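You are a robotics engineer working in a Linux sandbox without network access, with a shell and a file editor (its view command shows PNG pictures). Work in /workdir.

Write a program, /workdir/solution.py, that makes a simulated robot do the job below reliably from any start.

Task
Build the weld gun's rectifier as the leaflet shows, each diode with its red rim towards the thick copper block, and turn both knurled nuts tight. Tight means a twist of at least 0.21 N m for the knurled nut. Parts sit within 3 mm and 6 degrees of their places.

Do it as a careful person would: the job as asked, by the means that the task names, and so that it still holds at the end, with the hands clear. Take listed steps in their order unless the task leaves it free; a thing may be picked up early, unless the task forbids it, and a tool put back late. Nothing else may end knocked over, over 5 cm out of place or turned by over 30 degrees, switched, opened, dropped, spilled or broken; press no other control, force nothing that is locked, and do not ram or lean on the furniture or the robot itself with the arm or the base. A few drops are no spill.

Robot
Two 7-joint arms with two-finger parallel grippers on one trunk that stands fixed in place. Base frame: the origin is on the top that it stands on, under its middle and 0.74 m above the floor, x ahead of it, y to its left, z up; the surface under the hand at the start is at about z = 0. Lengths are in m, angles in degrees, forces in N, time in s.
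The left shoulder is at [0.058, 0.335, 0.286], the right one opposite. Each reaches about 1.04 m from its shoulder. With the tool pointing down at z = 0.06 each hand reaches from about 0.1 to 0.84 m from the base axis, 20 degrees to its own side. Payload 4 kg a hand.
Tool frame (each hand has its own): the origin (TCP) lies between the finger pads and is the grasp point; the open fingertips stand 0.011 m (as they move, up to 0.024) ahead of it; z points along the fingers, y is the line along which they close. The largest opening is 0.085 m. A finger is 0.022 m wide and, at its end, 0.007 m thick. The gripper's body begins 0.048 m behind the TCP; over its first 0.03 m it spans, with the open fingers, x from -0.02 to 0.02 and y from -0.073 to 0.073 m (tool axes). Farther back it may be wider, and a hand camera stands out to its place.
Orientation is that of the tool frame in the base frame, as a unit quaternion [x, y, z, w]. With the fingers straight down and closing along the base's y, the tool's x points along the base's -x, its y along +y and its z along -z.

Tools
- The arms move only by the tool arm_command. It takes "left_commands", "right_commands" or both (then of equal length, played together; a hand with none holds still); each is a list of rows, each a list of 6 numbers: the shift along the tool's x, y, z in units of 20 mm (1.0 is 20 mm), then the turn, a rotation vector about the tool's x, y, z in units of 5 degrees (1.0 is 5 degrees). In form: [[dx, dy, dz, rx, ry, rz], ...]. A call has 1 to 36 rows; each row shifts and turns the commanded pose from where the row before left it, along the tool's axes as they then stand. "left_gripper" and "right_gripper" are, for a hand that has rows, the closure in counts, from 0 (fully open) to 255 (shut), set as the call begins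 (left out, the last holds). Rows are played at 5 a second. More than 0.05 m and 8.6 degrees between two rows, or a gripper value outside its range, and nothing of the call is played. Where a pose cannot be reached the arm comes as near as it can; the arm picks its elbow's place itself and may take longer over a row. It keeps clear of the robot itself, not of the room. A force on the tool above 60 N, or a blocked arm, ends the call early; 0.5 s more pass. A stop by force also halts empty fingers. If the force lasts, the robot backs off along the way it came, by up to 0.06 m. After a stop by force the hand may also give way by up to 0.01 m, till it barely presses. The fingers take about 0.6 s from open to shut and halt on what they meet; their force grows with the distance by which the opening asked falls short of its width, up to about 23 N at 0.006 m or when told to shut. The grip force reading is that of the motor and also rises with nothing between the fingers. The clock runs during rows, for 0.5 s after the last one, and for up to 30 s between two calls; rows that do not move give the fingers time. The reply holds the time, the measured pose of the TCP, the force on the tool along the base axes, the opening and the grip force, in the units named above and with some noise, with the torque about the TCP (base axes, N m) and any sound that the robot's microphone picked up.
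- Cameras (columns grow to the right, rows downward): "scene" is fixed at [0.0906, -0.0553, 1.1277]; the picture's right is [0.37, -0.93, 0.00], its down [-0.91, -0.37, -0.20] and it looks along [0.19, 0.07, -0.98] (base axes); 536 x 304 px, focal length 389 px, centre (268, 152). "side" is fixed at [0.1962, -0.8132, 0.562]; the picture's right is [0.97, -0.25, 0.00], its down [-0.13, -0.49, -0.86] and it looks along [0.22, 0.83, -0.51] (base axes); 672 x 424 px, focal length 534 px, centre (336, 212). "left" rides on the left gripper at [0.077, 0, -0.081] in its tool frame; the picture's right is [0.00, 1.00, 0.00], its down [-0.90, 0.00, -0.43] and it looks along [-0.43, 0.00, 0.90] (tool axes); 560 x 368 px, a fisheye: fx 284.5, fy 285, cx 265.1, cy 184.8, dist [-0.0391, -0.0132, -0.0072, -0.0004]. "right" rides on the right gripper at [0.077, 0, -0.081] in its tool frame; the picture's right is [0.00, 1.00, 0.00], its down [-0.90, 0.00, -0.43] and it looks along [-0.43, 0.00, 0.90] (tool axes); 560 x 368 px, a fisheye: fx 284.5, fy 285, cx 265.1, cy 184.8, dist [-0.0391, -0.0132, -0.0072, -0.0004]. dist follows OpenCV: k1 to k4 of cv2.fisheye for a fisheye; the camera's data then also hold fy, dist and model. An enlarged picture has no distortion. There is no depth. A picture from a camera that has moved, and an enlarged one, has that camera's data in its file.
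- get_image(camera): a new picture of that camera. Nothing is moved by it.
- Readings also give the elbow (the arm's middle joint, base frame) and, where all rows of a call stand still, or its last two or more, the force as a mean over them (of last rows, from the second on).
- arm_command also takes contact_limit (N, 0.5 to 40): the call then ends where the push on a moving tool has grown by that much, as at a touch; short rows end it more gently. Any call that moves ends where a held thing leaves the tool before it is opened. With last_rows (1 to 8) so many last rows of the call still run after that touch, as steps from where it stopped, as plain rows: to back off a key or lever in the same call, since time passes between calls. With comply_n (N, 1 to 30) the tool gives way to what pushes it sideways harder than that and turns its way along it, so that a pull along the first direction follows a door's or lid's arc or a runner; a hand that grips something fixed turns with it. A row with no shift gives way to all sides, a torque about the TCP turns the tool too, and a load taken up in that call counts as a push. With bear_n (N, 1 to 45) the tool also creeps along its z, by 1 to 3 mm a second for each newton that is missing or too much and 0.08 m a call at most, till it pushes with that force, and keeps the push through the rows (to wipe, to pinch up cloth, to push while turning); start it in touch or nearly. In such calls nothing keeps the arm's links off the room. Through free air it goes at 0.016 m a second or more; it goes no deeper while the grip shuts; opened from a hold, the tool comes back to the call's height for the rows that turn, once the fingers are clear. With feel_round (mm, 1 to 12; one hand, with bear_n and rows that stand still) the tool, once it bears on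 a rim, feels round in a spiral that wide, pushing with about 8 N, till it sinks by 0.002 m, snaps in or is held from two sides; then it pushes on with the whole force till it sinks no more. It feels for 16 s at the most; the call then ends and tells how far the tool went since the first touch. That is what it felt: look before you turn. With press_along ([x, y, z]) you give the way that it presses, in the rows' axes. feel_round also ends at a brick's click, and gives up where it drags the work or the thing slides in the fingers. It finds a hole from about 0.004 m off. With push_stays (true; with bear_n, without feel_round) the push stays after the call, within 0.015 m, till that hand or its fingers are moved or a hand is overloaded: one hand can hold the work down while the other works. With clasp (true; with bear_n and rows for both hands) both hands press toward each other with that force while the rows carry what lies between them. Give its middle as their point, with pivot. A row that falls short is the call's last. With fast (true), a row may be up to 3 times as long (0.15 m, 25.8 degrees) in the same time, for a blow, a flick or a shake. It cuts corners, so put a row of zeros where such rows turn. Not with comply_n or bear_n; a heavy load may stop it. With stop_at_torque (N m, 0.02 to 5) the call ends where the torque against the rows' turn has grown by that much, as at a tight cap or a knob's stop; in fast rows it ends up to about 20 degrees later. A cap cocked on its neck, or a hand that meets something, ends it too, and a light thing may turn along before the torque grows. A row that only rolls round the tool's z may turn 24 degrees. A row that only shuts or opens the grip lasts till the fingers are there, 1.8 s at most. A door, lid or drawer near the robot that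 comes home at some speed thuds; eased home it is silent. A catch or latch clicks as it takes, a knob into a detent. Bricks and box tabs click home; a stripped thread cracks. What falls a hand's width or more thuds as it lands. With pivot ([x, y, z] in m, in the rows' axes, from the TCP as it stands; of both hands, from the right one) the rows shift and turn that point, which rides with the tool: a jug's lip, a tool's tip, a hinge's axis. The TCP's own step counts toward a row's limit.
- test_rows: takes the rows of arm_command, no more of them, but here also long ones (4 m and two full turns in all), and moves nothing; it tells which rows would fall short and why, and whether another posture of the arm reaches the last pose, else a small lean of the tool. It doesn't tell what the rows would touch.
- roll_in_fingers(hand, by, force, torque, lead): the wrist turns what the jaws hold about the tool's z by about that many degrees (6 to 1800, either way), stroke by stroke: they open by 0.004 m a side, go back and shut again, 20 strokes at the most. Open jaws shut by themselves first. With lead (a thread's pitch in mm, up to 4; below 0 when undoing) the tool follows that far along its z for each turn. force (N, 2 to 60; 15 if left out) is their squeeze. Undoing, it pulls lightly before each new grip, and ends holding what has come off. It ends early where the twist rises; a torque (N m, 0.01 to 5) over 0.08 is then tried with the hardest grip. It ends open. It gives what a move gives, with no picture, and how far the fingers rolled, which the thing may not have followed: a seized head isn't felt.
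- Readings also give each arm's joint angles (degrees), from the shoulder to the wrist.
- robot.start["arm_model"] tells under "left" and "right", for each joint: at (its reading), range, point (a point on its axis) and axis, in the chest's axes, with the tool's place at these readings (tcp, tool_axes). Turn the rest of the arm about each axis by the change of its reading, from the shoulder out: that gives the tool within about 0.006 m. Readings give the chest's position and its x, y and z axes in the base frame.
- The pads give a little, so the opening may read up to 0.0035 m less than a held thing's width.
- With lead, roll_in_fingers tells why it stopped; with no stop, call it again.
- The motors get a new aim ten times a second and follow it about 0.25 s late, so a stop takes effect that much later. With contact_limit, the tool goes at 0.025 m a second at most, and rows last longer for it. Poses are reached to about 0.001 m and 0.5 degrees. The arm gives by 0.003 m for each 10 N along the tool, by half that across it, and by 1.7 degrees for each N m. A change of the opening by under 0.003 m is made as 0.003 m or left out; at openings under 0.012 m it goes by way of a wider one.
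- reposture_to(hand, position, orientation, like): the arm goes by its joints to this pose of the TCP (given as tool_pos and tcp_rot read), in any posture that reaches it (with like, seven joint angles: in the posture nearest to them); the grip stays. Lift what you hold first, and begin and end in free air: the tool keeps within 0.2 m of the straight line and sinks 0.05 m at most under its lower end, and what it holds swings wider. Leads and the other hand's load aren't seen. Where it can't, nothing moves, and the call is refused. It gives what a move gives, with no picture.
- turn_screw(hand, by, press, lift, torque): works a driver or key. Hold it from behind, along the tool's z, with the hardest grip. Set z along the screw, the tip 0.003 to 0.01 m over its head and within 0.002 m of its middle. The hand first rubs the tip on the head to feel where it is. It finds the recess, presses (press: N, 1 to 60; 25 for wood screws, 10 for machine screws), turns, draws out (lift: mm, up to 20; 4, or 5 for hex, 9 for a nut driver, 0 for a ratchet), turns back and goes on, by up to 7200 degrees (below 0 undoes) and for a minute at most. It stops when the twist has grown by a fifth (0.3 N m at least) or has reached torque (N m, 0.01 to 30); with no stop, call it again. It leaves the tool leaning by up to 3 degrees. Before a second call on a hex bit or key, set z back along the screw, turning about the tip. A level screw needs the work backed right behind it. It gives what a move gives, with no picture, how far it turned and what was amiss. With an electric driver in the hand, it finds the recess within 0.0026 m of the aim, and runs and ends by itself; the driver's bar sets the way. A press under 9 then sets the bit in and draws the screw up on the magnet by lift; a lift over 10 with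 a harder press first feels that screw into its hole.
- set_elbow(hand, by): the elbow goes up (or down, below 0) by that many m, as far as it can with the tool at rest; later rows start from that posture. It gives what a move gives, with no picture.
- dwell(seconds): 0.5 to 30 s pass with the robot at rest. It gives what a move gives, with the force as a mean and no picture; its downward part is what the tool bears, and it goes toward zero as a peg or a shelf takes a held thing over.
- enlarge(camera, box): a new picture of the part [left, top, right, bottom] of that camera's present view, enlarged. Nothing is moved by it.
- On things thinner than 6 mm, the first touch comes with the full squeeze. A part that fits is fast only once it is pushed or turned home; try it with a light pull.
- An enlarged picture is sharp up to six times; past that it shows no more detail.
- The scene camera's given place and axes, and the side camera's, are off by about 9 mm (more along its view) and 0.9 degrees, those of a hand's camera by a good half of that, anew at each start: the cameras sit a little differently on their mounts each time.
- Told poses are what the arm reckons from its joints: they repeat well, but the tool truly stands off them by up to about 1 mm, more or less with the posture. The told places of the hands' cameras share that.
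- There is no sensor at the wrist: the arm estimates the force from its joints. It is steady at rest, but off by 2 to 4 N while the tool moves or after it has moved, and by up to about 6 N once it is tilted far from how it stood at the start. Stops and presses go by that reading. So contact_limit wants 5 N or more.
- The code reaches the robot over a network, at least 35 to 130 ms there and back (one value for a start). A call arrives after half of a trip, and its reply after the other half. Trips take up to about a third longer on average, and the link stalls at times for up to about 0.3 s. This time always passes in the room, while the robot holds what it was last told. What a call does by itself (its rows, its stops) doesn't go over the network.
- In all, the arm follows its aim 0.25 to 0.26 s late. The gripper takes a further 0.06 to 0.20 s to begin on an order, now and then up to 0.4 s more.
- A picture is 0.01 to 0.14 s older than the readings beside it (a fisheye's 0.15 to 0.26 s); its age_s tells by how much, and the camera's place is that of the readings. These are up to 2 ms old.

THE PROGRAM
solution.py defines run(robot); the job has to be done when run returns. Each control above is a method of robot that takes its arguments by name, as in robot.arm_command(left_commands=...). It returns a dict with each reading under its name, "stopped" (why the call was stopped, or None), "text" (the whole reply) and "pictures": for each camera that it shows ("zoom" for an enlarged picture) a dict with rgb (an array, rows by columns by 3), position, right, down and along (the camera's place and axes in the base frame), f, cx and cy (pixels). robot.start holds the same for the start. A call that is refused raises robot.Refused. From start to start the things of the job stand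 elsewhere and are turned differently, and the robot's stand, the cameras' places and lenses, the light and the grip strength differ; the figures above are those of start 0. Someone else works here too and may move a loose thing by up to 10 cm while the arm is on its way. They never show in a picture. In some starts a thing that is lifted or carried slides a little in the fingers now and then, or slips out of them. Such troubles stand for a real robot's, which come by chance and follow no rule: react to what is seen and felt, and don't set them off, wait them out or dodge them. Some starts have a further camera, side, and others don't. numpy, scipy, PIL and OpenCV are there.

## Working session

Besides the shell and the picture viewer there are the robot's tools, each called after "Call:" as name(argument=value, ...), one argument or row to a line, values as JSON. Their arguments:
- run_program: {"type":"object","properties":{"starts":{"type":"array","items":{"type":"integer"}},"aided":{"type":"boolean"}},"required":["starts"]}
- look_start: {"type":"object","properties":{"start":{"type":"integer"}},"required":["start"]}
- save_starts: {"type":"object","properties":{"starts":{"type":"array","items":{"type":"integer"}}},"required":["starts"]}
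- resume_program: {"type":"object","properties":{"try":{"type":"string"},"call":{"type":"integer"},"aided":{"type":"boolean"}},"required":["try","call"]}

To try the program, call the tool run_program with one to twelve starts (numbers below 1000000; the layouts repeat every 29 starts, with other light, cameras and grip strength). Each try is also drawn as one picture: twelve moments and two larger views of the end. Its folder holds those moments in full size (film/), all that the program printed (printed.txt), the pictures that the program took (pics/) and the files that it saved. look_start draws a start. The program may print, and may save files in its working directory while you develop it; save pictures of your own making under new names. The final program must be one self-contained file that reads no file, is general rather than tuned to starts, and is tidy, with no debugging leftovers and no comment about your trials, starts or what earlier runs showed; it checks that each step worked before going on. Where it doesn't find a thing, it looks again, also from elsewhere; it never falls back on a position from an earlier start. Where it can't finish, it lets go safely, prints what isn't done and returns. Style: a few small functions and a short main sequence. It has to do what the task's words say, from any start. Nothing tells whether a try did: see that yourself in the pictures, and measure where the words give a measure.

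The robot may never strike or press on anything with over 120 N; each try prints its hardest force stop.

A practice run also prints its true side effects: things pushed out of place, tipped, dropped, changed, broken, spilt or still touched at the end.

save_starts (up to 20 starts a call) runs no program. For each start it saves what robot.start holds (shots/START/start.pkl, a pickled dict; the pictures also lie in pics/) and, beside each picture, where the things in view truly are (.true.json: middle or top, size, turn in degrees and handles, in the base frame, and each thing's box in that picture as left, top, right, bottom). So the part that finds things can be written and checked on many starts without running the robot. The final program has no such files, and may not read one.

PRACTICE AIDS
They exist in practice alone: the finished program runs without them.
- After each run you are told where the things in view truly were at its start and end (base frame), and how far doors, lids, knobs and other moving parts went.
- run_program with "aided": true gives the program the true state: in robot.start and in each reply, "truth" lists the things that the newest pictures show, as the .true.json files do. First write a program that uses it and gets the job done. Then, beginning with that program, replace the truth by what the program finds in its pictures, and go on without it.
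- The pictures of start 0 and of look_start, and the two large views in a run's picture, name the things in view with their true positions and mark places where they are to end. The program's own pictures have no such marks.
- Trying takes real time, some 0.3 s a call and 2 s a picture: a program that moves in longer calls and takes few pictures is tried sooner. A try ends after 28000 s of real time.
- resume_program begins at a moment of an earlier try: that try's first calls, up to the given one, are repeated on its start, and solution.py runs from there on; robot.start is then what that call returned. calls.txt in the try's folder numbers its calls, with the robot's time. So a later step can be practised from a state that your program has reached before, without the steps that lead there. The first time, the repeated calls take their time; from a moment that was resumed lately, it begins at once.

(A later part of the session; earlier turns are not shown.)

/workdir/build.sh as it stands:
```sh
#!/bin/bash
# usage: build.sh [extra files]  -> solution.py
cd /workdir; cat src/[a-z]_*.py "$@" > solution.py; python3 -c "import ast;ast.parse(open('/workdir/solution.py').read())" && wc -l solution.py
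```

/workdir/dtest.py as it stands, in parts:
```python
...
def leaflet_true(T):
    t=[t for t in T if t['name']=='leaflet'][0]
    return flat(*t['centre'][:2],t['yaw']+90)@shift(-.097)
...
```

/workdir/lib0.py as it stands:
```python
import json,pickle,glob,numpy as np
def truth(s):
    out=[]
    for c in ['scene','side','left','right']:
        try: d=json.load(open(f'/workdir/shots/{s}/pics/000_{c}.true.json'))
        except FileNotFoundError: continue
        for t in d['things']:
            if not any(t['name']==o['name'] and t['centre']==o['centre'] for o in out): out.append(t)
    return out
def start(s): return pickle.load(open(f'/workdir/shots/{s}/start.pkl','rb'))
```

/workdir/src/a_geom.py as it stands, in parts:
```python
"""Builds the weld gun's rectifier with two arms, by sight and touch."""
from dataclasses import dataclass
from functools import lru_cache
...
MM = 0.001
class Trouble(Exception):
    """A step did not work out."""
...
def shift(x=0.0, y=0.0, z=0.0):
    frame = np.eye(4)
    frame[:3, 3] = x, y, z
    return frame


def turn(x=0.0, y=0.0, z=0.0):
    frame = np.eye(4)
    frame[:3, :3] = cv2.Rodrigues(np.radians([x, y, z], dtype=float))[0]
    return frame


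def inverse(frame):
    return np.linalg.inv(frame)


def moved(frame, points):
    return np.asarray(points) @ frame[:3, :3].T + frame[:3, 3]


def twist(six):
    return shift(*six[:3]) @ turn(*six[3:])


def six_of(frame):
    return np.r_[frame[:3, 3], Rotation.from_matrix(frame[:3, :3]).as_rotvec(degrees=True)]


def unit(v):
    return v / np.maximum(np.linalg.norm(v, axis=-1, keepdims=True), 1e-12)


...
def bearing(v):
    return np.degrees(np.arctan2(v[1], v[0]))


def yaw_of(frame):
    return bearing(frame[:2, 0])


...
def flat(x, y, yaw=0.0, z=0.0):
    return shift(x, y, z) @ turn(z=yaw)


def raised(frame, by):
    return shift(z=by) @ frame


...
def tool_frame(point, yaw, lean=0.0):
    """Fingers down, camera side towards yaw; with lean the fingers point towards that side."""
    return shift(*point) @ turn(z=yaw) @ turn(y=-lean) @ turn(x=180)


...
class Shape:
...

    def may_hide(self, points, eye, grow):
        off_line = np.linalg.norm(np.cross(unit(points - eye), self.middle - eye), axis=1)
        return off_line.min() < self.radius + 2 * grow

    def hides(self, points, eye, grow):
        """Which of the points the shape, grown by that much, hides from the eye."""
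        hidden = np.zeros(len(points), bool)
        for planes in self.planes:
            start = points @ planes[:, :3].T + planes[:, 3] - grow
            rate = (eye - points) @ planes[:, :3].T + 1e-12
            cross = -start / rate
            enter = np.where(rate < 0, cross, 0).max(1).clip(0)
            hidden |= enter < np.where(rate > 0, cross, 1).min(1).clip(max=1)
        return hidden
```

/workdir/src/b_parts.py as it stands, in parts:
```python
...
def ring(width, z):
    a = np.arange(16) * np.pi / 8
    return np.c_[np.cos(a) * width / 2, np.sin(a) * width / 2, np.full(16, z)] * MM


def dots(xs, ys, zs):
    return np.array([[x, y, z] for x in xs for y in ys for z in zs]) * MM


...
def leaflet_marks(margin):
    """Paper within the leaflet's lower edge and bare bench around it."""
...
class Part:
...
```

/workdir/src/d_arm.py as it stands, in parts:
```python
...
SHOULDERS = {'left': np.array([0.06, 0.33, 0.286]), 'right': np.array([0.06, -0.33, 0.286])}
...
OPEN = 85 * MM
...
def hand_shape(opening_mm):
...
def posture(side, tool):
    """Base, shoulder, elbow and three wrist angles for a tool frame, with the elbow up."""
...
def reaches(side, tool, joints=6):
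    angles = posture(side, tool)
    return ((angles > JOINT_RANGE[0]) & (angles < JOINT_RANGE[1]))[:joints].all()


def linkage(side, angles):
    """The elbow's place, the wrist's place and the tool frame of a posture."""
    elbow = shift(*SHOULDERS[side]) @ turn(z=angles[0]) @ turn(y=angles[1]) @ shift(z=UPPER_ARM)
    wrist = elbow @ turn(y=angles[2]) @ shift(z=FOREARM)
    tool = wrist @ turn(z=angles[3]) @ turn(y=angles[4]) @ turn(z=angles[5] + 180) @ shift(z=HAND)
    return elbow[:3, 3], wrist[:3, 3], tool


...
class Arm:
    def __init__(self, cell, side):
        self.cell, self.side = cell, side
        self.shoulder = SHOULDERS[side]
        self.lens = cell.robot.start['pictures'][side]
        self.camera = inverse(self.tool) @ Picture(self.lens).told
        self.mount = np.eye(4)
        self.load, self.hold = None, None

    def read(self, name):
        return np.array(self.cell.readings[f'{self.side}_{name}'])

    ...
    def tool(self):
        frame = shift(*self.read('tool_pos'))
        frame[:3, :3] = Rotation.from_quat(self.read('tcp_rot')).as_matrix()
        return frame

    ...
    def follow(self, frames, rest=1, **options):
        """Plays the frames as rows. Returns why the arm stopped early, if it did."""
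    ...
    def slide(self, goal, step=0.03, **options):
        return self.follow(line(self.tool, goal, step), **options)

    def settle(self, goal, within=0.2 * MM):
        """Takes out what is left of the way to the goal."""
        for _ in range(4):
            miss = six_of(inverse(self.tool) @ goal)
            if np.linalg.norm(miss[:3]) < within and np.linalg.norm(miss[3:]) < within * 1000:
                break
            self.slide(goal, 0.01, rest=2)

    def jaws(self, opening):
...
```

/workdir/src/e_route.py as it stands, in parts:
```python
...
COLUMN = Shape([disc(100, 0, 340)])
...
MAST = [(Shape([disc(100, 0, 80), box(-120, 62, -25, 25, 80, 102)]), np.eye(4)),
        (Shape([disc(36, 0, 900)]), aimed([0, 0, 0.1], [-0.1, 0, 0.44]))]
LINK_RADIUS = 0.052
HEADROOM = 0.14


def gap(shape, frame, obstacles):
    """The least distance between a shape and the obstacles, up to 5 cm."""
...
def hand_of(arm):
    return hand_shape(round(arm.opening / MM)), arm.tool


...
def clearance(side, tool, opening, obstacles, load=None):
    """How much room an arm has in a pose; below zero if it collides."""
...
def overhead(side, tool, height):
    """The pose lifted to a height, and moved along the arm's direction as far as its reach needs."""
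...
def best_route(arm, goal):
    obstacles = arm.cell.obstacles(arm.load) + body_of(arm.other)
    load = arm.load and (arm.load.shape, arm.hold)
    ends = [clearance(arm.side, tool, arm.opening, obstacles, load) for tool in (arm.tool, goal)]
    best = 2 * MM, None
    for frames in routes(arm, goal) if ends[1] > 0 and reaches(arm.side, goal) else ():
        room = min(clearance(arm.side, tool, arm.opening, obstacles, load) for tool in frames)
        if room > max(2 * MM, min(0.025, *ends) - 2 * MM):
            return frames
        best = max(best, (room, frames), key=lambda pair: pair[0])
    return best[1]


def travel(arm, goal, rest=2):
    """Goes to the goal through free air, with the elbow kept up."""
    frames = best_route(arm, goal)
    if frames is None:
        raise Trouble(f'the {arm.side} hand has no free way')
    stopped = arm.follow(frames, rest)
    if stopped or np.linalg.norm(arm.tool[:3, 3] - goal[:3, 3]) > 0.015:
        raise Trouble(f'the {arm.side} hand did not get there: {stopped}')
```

```bash
cd /workdir; cat > src/c_vision.py <<'E'


# ---------------------------------------------------------------- pictures: colours

class Picture:
    """A picture with its camera's frame, corrected by the mount's measured error."""

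    def __init__(self, data, mount=np.eye(4), bench=None):
        self.told = shift(*data['position'])
        axes = np.c_[data['right'], data['down'], data['along']]
        self.told[:3, :3] = Rotation.from_matrix(axes).as_matrix()
        self.frame = self.told @ mount
        self.focal = np.array([data['f'], data.get('fy', data['f'])])
        self.centre = np.array([data['cx'], data['cy']]) - 0.5
        self.fisheye = data.get('dist')
        self.bench = bench
        self.smooth = cv2.GaussianBlur(data['rgb'].astype(np.float32), (0, 0), 0.9)
        self.open = np.ones(self.smooth.shape[:2], np.uint8)

    def project(self, points, frame=None):
        p = moved(inverse(self.frame if frame is None else frame), points)
        if self.fisheye is None:
            return p[..., :2] / np.maximum(p[..., 2:], 1e-3) * self.focal + self.centre
        radius = np.linalg.norm(p[..., :2], axis=-1, keepdims=True) + 1e-12
        angle = np.arctan2(radius, p[..., 2:]).clip(max=1.3)
        bent = angle * np.polyval([*self.fisheye[::-1], 1], angle ** 2)
        return p[..., :2] / radius * bent * self.focal + self.centre

    def holds(self, pixels, border=4):
        return ((pixels > border) & (pixels < np.array(self.open.shape[::-1]) - 1 - border)).all(-1)

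    def sample(self, pixels):
        return cv2.remap(self.smooth, pixels.astype(np.float32), None, cv2.INTER_LINEAR,
                         borderMode=cv2.BORDER_REPLICATE)

    def blank(self, screens):
        """Leaves what these shapes cover out of the search for colours."""
        for shape, frame in screens:
            for outline, z0, z1 in shape.prisms:
                corners = moved(frame, [[*p, z] for p in outline for z in np.linspace(z0, z1, 4)])
                corners = corners[moved(inverse(self.frame), corners)[:, 2] > 0.03]
                if len(corners) > 2:
                    cv2.fillConvexPoly(self.open, cv2.convexHull(self.project(corners).astype(np.int32)), 0)
        return self

    def tones(self, points):
        """Brightness, redness and blueness at a table of points, and which of them are in view."""
        pixels = self.project(points).astype(np.float32)
        red, green, blue = np.moveaxis(np.log(self.sample(pixels) + 8), -1, 0)
        in_view = cv2.remap(self.open, pixels, None, cv2.INTER_NEAREST) > 0
        return np.stack([(red + green + blue) / 3, red - green, blue - green], -1), in_view

    def likeness(self, colour, points):
        tones, in_view = self.tones(points)
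        tones, soft = tones - self.bench, np.array([0.16, 0.08, 0.08])
        within = [np.minimum(tones - ends[::2], ends[1::2] - tones) / soft + 0.8 for ends in COLOURS[colour]]
        return np.min(within, axis=-1).max(0).clip(0, 1) * in_view, in_view


def bench_tone(picture):
    """The colour of the bench where it shines least; it is mostly bare just ahead of the shoulders."""
    tones, in_view = picture.tones(dots(range(150, 500, 10), range(-300, 301, 10), [0])[None])
    tones = tones[in_view][np.argsort(tones[in_view] @ [0, 1, -1])]
    return np.median(tones[len(tones) // 20:len(tones) // 3], axis=0)


def resemblance(pictures, marks, pose, offsets=np.zeros((1, 3))):
    """How well the colours fit the marks, from 0 to 1, for each offset of the pose."""
    score = np.ones(len(offsets))
    for colour, points, has in marks:
        alike, seen = np.sum([p.likeness(colour, moved(pose, points) + offsets[:, None]) for p in pictures], axis=0)
        share = (alike / seen.clip(1)).sum(1) / (seen > 0).sum(1).clip(0.7 * len(points))
        score *= share if has else 1 - share
    return score


def scan(pictures, marks, pose, span, turns, steps=15):
    """Slides and turns the marks in their own plane to where their colours fit best."""
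    offsets = np.mgrid[-span:span:steps * 1j, -span:span:steps * 1j].reshape(2, -1).T @ pose[:3, :2].T
    scores = np.array([resemblance(pictures, marks, pose @ turn(z=angle), offsets) for angle in turns])
    near_best = scores >= 0.95 * scores.max()
    i = (scores * near_best).sum(1).argmax()
    return shift(*offsets[near_best[i]].mean(0)) @ pose @ turn(z=turns[i]), scores.max()


# ---------------------------------------------------------------- pictures: edges

def hidden(picture, points, screens):
    """Which of the points lie behind one of the screens."""
    eye, covered = picture.frame[:3, 3], np.zeros(len(points), bool)
    points = points + unit(eye - points) * 1.5 * MM
    for shape, frame in screens:
        back = inverse(frame)
        covered |= shape.hides(moved(back, points), moved(back, eye), 0.5 * MM)
    return covered


def visible_edges(picture, shape, pose, screens, outline_only=False):
    """The shape's edge points that the picture should show, with their pixels and the normals there."""
    eye = moved(inverse(pose), picture.frame[:3, 3])
    ray = unit(eye - shape.points)
    a, b = (shape.face_a * ray).sum(1), (shape.face_b * ray).sum(1)
    keep = ((a > 0) != (b > 0)) & ((shape.face_a + shape.face_b).any(1) | (a > 0))
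    if not outline_only:
        keep |= shape.sharp & (np.minimum(a, b) > 0.2)
    points, tangents = shape.points[keep], shape.tangents[keep]
    world = moved(pose, points)
    pixels = picture.project(world)
    along = unit(picture.project(moved(pose, points + tangents * 0.2 * MM)) - pixels)
    keep = (~shape.hides(points + ray[keep] * 0.5 * MM, eye, -0.1 * MM) & ~hidden(picture, world, screens)
            & picture.holds(pixels))
    return points[keep], pixels[keep], np.c_[-along[:, 1], along[:, 0]][keep]


def nearest_edges(picture, pixels, normals, reach):
    """For each pixel, the offset along its normal to the colour step that fits best, and that step's size."""
    steps = np.arange(-int(reach) - 3, int(reach) + 4)
    profile = picture.sample(pixels[:, None] + normals[:, None] * steps[:, None])
    slope = np.linalg.norm(profile[:, 2:] - profile[:, :-2], axis=2)
    before, here, after = slope[:, :-2], slope[:, 1:-1], slope[:, 2:]
    merit = np.sqrt(here) * ((here >= before) & (here >= after)) * np.exp(-(steps[2:-2] / reach) ** 2)
    rows, best = np.arange(len(pixels)), merit.argmax(1)
    before, here, after = before[rows, best], here[rows, best], after[rows, best]
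    fraction = (0.5 * (before - after) / np.minimum(before - 2 * here + after, -1e-6)).clip(-1, 1)
    return steps[2:-2][best] + fraction, here * (merit.max(1) > 0)


def refine(picture, shape, pose, slack, screens=()):
    """Fits the shape's edges to the picture; slack (mm, degrees) is how far the pose may be off along its axes.
    Returns the pose and the share of the edges that the picture bears out."""
    start, change = pose, np.zeros(6)
    slack = np.array(slack) * [MM, MM, MM, 1, 1, 1] + 1e-9
    nudges = np.diag([0.1 * MM] * 3 + [0.1] * 3)
    scale = picture.focal[0] / np.linalg.norm(picture.frame[:3, 3] - pose[:3, 3])
    for reach in np.array([2.5, 1.5, 1.0, 0.6, 0.4, 0.4]) * MM:
        points, pixels, normals = visible_edges(picture, shape, pose, screens, reach > 1.2 * MM)
        if len(points) < 12:
            return start, 0.0
        offsets, sizes = nearest_edges(picture, pixels, normals, max(2.0, reach * scale))
        slopes = [((picture.project(moved(start @ twist(change + n), points)) - pixels) * normals).sum(1) / n.max()
                  for n in nudges]
        rows, misses, trust = np.array(slopes).T * slack / scale, offsets / scale, np.clip((sizes - 3) / 16, 0, 1)
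        left, noise = misses, max(0.12 * MM, reach / 4)
        for _ in range(6):
            w = trust / (1 + (left / noise) ** 2) ** 2 / (3 * noise) ** 2
            step = np.linalg.solve(rows.T @ (rows * w[:, None]) + np.eye(6), rows.T @ (w * misses) - change / slack)
            left = misses - rows @ step
        change = change + step * slack
        pose = start @ twist(change)
    return pose, np.mean((np.abs(left) < 0.3 * MM + 0.4 / scale) & (trust > 0.15))
E
python3 - <<'E'
s=open('/workdir/src/a_geom.py').read()
a=s.index("    def may_hide"); b=s.index("    def hides")
s=s[:a]+s[b:]
s=s.replace("""        hidden = np.zeros(len(points), bool)
        for planes in self.planes:
""","""        hidden = np.zeros(len(points), bool)
        if (np.linalg.norm(np.cross(unit(points - eye), self.middle - eye), axis=1) > self.radius + 2 * grow).all():
            return hidden
        for planes in self.planes:
""")
open('/workdir/src/a_geom.py','w').write(s)
s=open('/workdir/src/d_arm.py').read()
s=s.replace("""        self.mount = np.eye(4)
""","""        self.mount, self.bench = np.eye(4), None
""")
s=s.replace("""        for _ in range(4):
            miss = six_of(inverse(self.tool) @ goal)
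            if np.linalg.norm(miss[:3]) < within and np.linalg.norm(miss[3:]) < within * 1000:
                break
            self.slide(goal, 0.01, rest=2)
""","""        for _ in range(3):
            miss = six_of(inverse(self.tool) @ goal)
            if np.linalg.norm(miss[:2]) < within and abs(miss[2]) < 2 * within and np.abs(miss[3:]).max() < 0.4:
                break
            self.follow([goal @ shift(z=-3 * MM)] * 2 + [goal], rest=2)
""").replace("within=0.2 * MM","within=0.35 * MM").replace('"""Takes out what is left of the way to the goal."""','"""Takes out what is left of the way. The motors ignore steps under a millimetre, so it comes from afar."""')
s+='''
    def snapshot(self):
        data = self.cell.robot.get_image(camera=self.side)['pictures'][self.side]
        picture = Picture(data, self.mount, self.bench).blank([hand_of(self)])
        if self.bench is None:
            self.bench = picture.bench = bench_tone(picture)
        return picture

    def zoom(self, points, margin):
        """An enlarged picture of these points, with a margin in metres around them."""
        lens, frame = Picture(self.lens), self.tool @ self.camera @ self.mount
        pixels = lens.project(points, frame)
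        margin = margin * lens.focal[0] / np.linalg.norm(points.mean(0) - frame[:3, 3])
        half = np.maximum(np.ptp(pixels, axis=0) / 2 + margin, 36)
        middle, size = (pixels.min(0) + pixels.max(0)) / 2, np.array(lens.open.shape[::-1])
        corners = np.r_[(middle - half).clip(0, size - 40), (middle + half).clip(40, size)]
        reply = self.cell.robot.enlarge(camera=self.side, box=[int(c) for c in corners])
        return Picture(reply['pictures']['zoom'], self.mount, self.bench)


class Cell:
    """The robot and what it knows of the bench."""

    def __init__(self, robot):
        self.robot, self.readings = robot, dict(robot.start)
        self.arms = [Arm(self, side) for side in SHOULDERS]
        self.parts, self.stands, self.leaflet = [], [], None
        self.fixed = MAST + [(COLUMN, flat(*shoulder[:2])) for shoulder in SHOULDERS.values()]

    def call(self, control, **arguments):
        try:
            reply = getattr(self.robot, control)(**arguments)
        except self.robot.Refused as refusal:
            raise Trouble(f'{control} was refused: {refusal}') from refusal
        self.readings.update(reply)
        return reply['stopped']

    def things(self, *but):
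        """The shapes of the parts that are not in a hand."""
        held = [arm.load for arm in self.arms]
        return [(part.shape, part.pose) for part in self.parts if part not in but and part not in held]

    def obstacles(self, *but):
        return self.fixed + self.stands + self.things(*but)

    @property
    def base(self):
        return next(part for part in self.parts if part.kind is BASE)

    @property
    def stack(self):
        return [part for part in self.parts if part.built_in]
'''
open('/workdir/src/d_arm.py','w').write(s)
s=open('/workdir/src/e_route.py').read()
s=s.replace("arm.cell.obstacles(arm.load)","arm.cell.obstacles()")
a=s.index('def travel(')
s=s[:a]+'''def go(arm, goal):
    """Goes to the goal through free air."""
    frames = best_route(arm, goal)
    if frames is None:
        raise Trouble(f'the {arm.side} hand has no free way')
    stopped = arm.follow(frames, rest=2)
    if stopped or np.linalg.norm(arm.tool[:3, 3] - goal[:3, 3]) > 0.015:
        raise Trouble(f'the {arm.side} hand did not get there: {stopped}')


def park(arm):
    goal = linkage(arm.side, PARKED)[2]
    if np.linalg.norm(arm.tool[:3, 3] - goal[:3, 3]) > 0.03:
        go(arm, goal)


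def travel(arm, goal):
    park(arm.other)
    go(arm, goal)
'''
s=s.replace("HEADROOM = 0.14\n","HEADROOM = 0.14\nPARKED = np.array([0, 8, 50, 0, 60, 0])\n")
open('/workdir/src/e_route.py','w').write(s)
E
cat > src/f_find.py <<'E'


# ---------------------------------------------------------------- finding things

# Where the left hand looks over the bench from (x, y, z, yaw, lean); the right one's are mirrored.
LOOKOUTS = [(0.36, 0.2, 0.46, 0, 20), (0.56, 0.2, 0.48, 0, 42), (0.42, 0.36, 0.42, -40, 5), (0.3, 0.02, 0.42, -70, 15),
            (0.4, 0.3, 0.42, 50, 15), (0.66, 0.0, 0.4, -20, 35)]
ON_BENCH = (3, 3, 0.3, 0, 0, 3)
IN_HAND = (3, 1, 1.5, 0.7, 2, 1)
ANYHOW = (3, 3, 3, 2, 2, 3)


def look_out(arm, lookout):
    x, y, z, yaw, lean = lookout
    side = np.sign(arm.shoulder[1])
    travel(arm, tool_frame([x, side * y, z], side * yaw, lean))
    return arm.snapshot()


def find_leaflet(cell):
    """Notes the leaflet and the partition behind it as things to keep clear of."""
    pictures = []
    for lookouts in (LOOKOUTS[1::-1], LOOKOUTS[2:4]):
        pictures += [look_out(arm, lookout) for arm in cell.arms for lookout in lookouts]
        pose, _ = scan(pictures, leaflet_marks(30), flat(0.6, 0), 0.45, np.arange(-120, 121, 8), 37)
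        pose, score = scan(pictures, leaflet_marks(8), pose, 0.05, np.arange(-10, 11), 25)
        log('leaflet', pose, score)
        if score > 0.06:
            cell.leaflet = pose
            wall = flat(*moved(pose, [0.1, 0, 0])[:2], 90 * round(yaw_of(pose) / 90)) @ shift(0.115)
            cell.fixed += [(LEAFLET, pose @ LEAFLET_UPRIGHT), (WALL, wall)]
            return
    raise Trouble('the leaflet was not found')


def candidates(picture, kind, z):
    """Rough poses at which a coarse picture may show a part of that kind, the likeliest first."""
    colour, points, _ = kind.marks[0]
    x, y = np.mgrid[-0.12:1.2:4 * MM, -0.75:0.75:4 * MM]
    grid = np.stack([x, y, np.full_like(x, z + points[:, 2].mean())], -1)
    size = max(np.linalg.norm(points[:, :2], axis=1).mean() * 0.6, 5 * MM)
    amount = cv2.GaussianBlur(picture.likeness(colour, grid)[0].astype(np.float32), (0, 0), size / (4 * MM))
    peaks = grid[(amount > 0.15) & (amount == cv2.dilate(amount, np.ones((7, 7))))]
    around = [('bench', ring(2 * kind.shape.radius / MM + 30, 0), True)]
    turns = np.arange(0, max(kind.period, 1), 9)
    found = [scan([picture], kind.marks[:3], flat(*peak[:2], z=z), 10 * MM + size / 2, turns)
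             for peak in peaks if resemblance([picture], around, shift(*peak)) > 0.3]
    return [pose for pose, score in sorted(found, key=lambda f: -f[1]) if score > 0.2][:kind.count + 3]


def marks_in_view(picture, cell, part, screens):
    """The part's marks that nothing covers. The tie plate also goes by the marks of what is stacked on it."""
    marks = list(part.kind.marks)
    for other in cell.stack if part.kind is BASE else ():
        colour, points, has = other.kind.marks[0]
        marks.append((colour, moved(inverse(part.pose) @ other.pose, points), has))
    covered = [hidden(picture, moved(part.pose, points), screens) for _, points, _ in marks]
    return [(colour, points[~gone], has) for (colour, points, has), gone in zip(marks, covered) if (~gone).sum() > 3]


def examine(arm, part, span, slack):
    """Takes an enlarged picture and fits the part within span of its pose. Returns the pose, a score, the picture."""
    cell, held = arm.cell, part in (arm.load, arm.other.load)
    hands = [hand_of(arm)] + [(arm.load.shape, arm.tool @ arm.hold)] if arm.load not in (None, part) else [hand_of(arm)]
    picture = arm.zoom(moved(part.pose, part.shape.corners), span + 8 * MM).blank([] if held else hands)
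    screens = cell.things(part) + cell.fixed[:4]
    marks = marks_in_view(picture, cell, part, screens + hands * held)
    pose = part.pose
    for reach in (span, 3 * MM) if span > 5 * MM else (span,):
        turns = np.linspace(-1, 1, 9) * min(1000 * reach, 24) if part.kind.period else [0]
        pose, _ = scan([picture], marks, pose, reach, turns, int(np.clip(reach / (1.5 * MM), 11, 51)))
    fits = []
    for start in (part.pose, pose):
        riders = [p for p in cell.stack if p is not part] if part.kind is BASE else []
        carried = [(p.shape, start @ inverse(part.pose) @ p.pose) for p in riders]
        fit, edges = refine(picture, part.shape, start, slack, cell.things(part, *riders) + carried + hands)
        fits.append((edges * resemblance([picture], marks, fit)[0] ** 0.5, edges, fit))
    score, edges, pose = max(fits, key=lambda f: f[0])
    log('  see', arm.side[0], part.kind.name, pose, 'd', six_of(inverse(part.pose) @ pose), 'score %.2f edges %.2f' % (score, edges), picture=picture, part=part, fit=pose)
    return pose, score, picture


def overlaps(part, others):
    return any(gap(part.shape, part.pose, [(other.shape, other.pose)]) < -2 * MM for other in others)


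def missing(cell, kinds):
    return [kind for kind in kinds if sum(part.kind is kind for part in cell.parts) < kind.count]


def spot_parts(arm, picture, kinds):
    """Checks each likely place in the picture with an enlarged one, and notes the parts that are there."""
    cell = arm.cell
    picture.blank(cell.fixed[:-1])
    for kind in missing(cell, kinds):
        height, stand = STANDS.get(kind, (0, None))
        for pose in candidates(picture, kind, height * MM):
            part = Part(kind, pose)
            if kind in missing(cell, kinds) and not overlaps(part, cell.parts):
                part.pose, part.score, _ = examine(arm, part, 8 * MM, (3, 3, 0.3, 0, 0, 3))
                if part.score > 0.5 and not overlaps(part, cell.parts):
                    cell.parts.append(part)
                    cell.stands += [(stand, raised(part.pose, -height * MM))] if stand else []


def survey(cell, kinds=KINDS, arms=None):
    """Looks over the bench from one place after another until all parts of these kinds are known."""
    for lookouts in (LOOKOUTS[:2], LOOKOUTS[2:]):
        for arm in arms or sorted(cell.arms, key=lambda a: a.tool[2, 3]):
            for lookout in lookouts:
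                if missing(cell, kinds):
                    with suppress(Trouble):
                        spot_parts(arm, look_out(arm, lookout), kinds)


# ---------------------------------------------------------------- where the cameras really sit

def calibration_views(arm, part):
    middle = part.pose[:3, 3]
    away = bearing(middle - arm.shoulder)
    views = [tool_frame([*middle[:2], z], away + yaw) @ shift(-back)
             for yaw, z, back in ((-130, 0.17, 0), (-70, 0.28, 0.05), (0, 0.15, 0.06), (0, 0.3, -0.03), (70, 0.17, -0.02),
                                  (130, 0.26, 0.05))]
    obstacles = arm.cell.obstacles()
    return [v for v in views if reaches(arm.side, v) and clearance(arm.side, v, OPEN, obstacles) > 0.025]


def fit_mount(arm, part, sightings):
    """The mount error and the part's pose with which all sightings agree best, and how far they still differ."""
    def misses(x):
        pose, mount = part.pose @ flat(x[6] * MM, x[7] * MM, x[8]), twist(x[:6] * [MM, MM, MM, 1, 1, 1])
        errors = [(picture.project(moved(pose, part.shape.probes), picture.told @ mount) - pixels).ravel() / scale
                  for picture, pixels, scale in sightings]
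        return np.concatenate(errors + [x[:6] / [5, 5, 5, 1, 1, 1]])

    fit = least_squares(misses, np.zeros(9))
    arm.mount = twist(fit.x[:6] * [MM, MM, MM, 1, 1, 1])
    part.pose = part.pose @ flat(fit.x[6] * MM, fit.x[7] * MM, fit.x[8])
    log('  mount', fit.x[:6], np.std(fit.fun))
    return np.std(fit.fun)


def calibrate(arm):
    """Looks at one part from all sides to learn how the hand's camera sits on its mount."""
    cell = arm.cell
    cell.parts, cell.stands = [], []
    for lookout in LOOKOUTS:
        spot_parts(arm, look_out(arm, lookout), (BASE, BLOCK, PLATE, BOARD))
        for part in sorted(cell.parts, key=lambda p: (-len(calibration_views(arm, p)), p.kind is BASE, -p.score))[:2]:
            sightings, arm.mount = [], np.eye(4)
            for view in calibration_views(arm, part):
                travel(arm, view)
                pose, score, picture = examine(arm, part, 22 * MM if len(sightings) < 3 else 6 * MM, ANYHOW)
                if score > 0.45:
                    scale = picture.focal[0] * MM / np.linalg.norm(picture.frame[:3, 3] - pose[:3, 3])
                    sightings.append((picture, picture.project(moved(pose, part.shape.probes)), scale))
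                    spread = fit_mount(arm, part, sightings)
            if len(sightings) >= 4 and spread < 0.5:
                return
    raise Trouble(f'the {arm.side} camera could not be calibrated')
E
sed -i 's/^from dataclasses import dataclass/from contextlib import suppress\nfrom dataclasses import dataclass/' src/a_geom.py
cat > dbg.py <<'E'


# DEBUG
import pickle, time
np.set_printoptions(precision=2, suppress=True, linewidth=200)
_D = dict(cell=None, n=0, t0=time.time())
def _fmt(x):
    if isinstance(x, np.ndarray) and x.shape == (4, 4):
        return '(%.1f %.1f %.1f y%.1f t%.1f)' % (*x[:3, 3] * 1000, yaw_of(x), np.degrees(np.arccos(min(1, abs(x[2, 2])))))
    if isinstance(x, np.ndarray) and x.shape == (6,) and np.abs(x[:3]).max() < .2:
        return '[%.1f %.1f %.1f | %.1f %.1f %.1f]' % (*x[:3] * 1000, *x[3:])
    if isinstance(x, float): return '%.3f' % x
    return str(x)
def log(*a, picture=None, part=None, fit=None):
    c = _D['cell']; tag = ''
    if picture is not None:
        _D['n'] += 1; tag = '#%d' % _D['n']
        im = picture.smooth.clip(0, 255).astype(np.uint8).copy()
        for u in visible_edges(picture, part.shape, fit, [])[1]: im[int(u[1] + .5), int(u[0] + .5)] = (255, 0, 255)
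        cv2.imwrite('see%03d.jpg' % _D['n'], im[..., ::-1])
    print('%.0f' % (c.readings['t'] if c else 0), *map(_fmt, a), tag)
_init = Cell.__init__
def _i(s, r): _D['cell'] = s; _init(s, r)
Cell.__init__ = _i
_go = go
def go(arm, goal):
    _go(arm, goal)
    e = np.linalg.norm(arm.read('elbow') - linkage(arm.side, posture(arm.side, arm.tool))[0])
    log(' go', arm.side[0], goal, 'elbow %.2f' % e, arm.read('joint angles').round().astype(int))
E
cat > e5.py <<'E'
def run(robot):
    cell = Cell(robot)
    for arm in cell.arms: arm.slide(overhead(arm.side, arm.tool, 0.36))
    find_leaflet(cell)
    for arm in cell.arms[::-1]: calibrate(arm)
    cell.parts, cell.stands = [], []
    survey(cell)
    for p in cell.parts: log('PART', p.kind.name, p.pose @ shift(*p.shape.middle), p.score)
    log('missing', [k.name for k in missing(cell, KINDS)], 'real', time.time() - _D['t0'])
E
./build.sh dbg.py e5.py; cat > /tmp/lf.py <<'E'
import sys; sys.path.insert(0,'/workdir')
from dtest import *
def find_leaflet(pictures):
    pose, s0 = scan(pictures, leaflet_marks(30), flat(0.6, 0), 0.45, np.arange(-120, 121, 8), 37)
    pose, score = scan(pictures, leaflet_marks(8), pose, 0.05, np.arange(-10, 10.1, 1), 25)
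    return pose, s0,score
for f in sorted(glob.glob('runs/008_start*/log.pkl')):
    s=int(f.split('start')[1].split('/')[0]); T=truth(s); lf=leaflet_true(T); P={}; B={}
    class Rb: start=start(s)
    cell=Cell(Rb)
    for tag,c,d in pickle.load(open(f,'rb')):
        if c=='scene': continue
        p=Picture(d); a=cell.arms[c=='right']; p.blank([(hand_shape(85),p.told@inverse(a.camera))]); p.bench=B.setdefault(c,bench_tone(p)); P[tag+c[0]]=p
    for ks in (list(P),):
        t0=time.time(); pose,s0,sc=find_leaflet([P[k] for k in ks]); m=six_of(inverse(lf)@pose)
        print(s,ks,P[ks[0]].bench,'%.2f %.2f'%(s0,sc),m[:2]*1000,m[5].round(1),'%.1fs'%(time.time()-t0))
p=P['Al']; p.blank(cell.fixed+[(LEAFLET,lf@LEAFLET_UPRIGHT)]); cv2.imwrite('tmp/m.png',(p.smooth*(.4+.6*p.open[...,None]))[...,::-1])
print(linkage('left',PARKED))
E
python3 /tmp/lf.py
```

```text
894 solution.py
0 ['Al', 'Ar', 'Bl', 'Br'] [ 4.936 -0.283  0.274] 0.34 0.26 [ 5.294 -4.603] -1.0 1.3s
14 ['Al', 'Ar', 'Bl', 'Br'] [ 4.682 -0.231  0.211] 0.57 0.35 [-0.919 -4.255] 1.0 1.4s
26 ['Al', 'Ar', 'Bl', 'Br'] [ 4.817 -0.32   0.278] 0.14 0.05 [-1.951 12.149] -1.0 1.5s
47 ['Al', 'Ar', 'Bl', 'Br'] [ 4.836 -0.079  0.143] 0.18 0.18 [-2.408  5.279] -0.0 1.5s
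7 ['Al', 'Ar', 'Bl', 'Br'] [ 4.728 -0.291  0.326] 0.56 0.40 [ 2.17  -6.712] 0.0 1.7s
9 ['Al', 'Ar', 'Bl', 'Br'] [ 4.838 -0.279  0.295] 0.20 0.29 [3.357 3.3  ] 1.0 1.6s
(array([0.119, 0.33 , 0.703]), array([0.385, 0.33 , 0.869]), array([[ 0.469,  0.   ,  0.883,  0.658],
       [ 0.   , -1.   ,  0.   ,  0.33 ],
       [ 0.883,  0.   , -0.469,  0.724],
       [ 0.   ,  0.   ,  0.   ,  1.   ]]))
numpy/_core/fromnumeric.py:3860: RuntimeWarning: Mean of empty slice.
  return _methods._mean(a, axis=axis, dtype=dtype,
numpy/_core/_methods.py:136: RuntimeWarning: invalid value encountered in divide
  ret = um.true_divide(
[ WARN:0@9.692] global loadsave.cpp:1063 imwrite_ Unsupported depth image for selected encoder is fallbacked to CV_8U.
```

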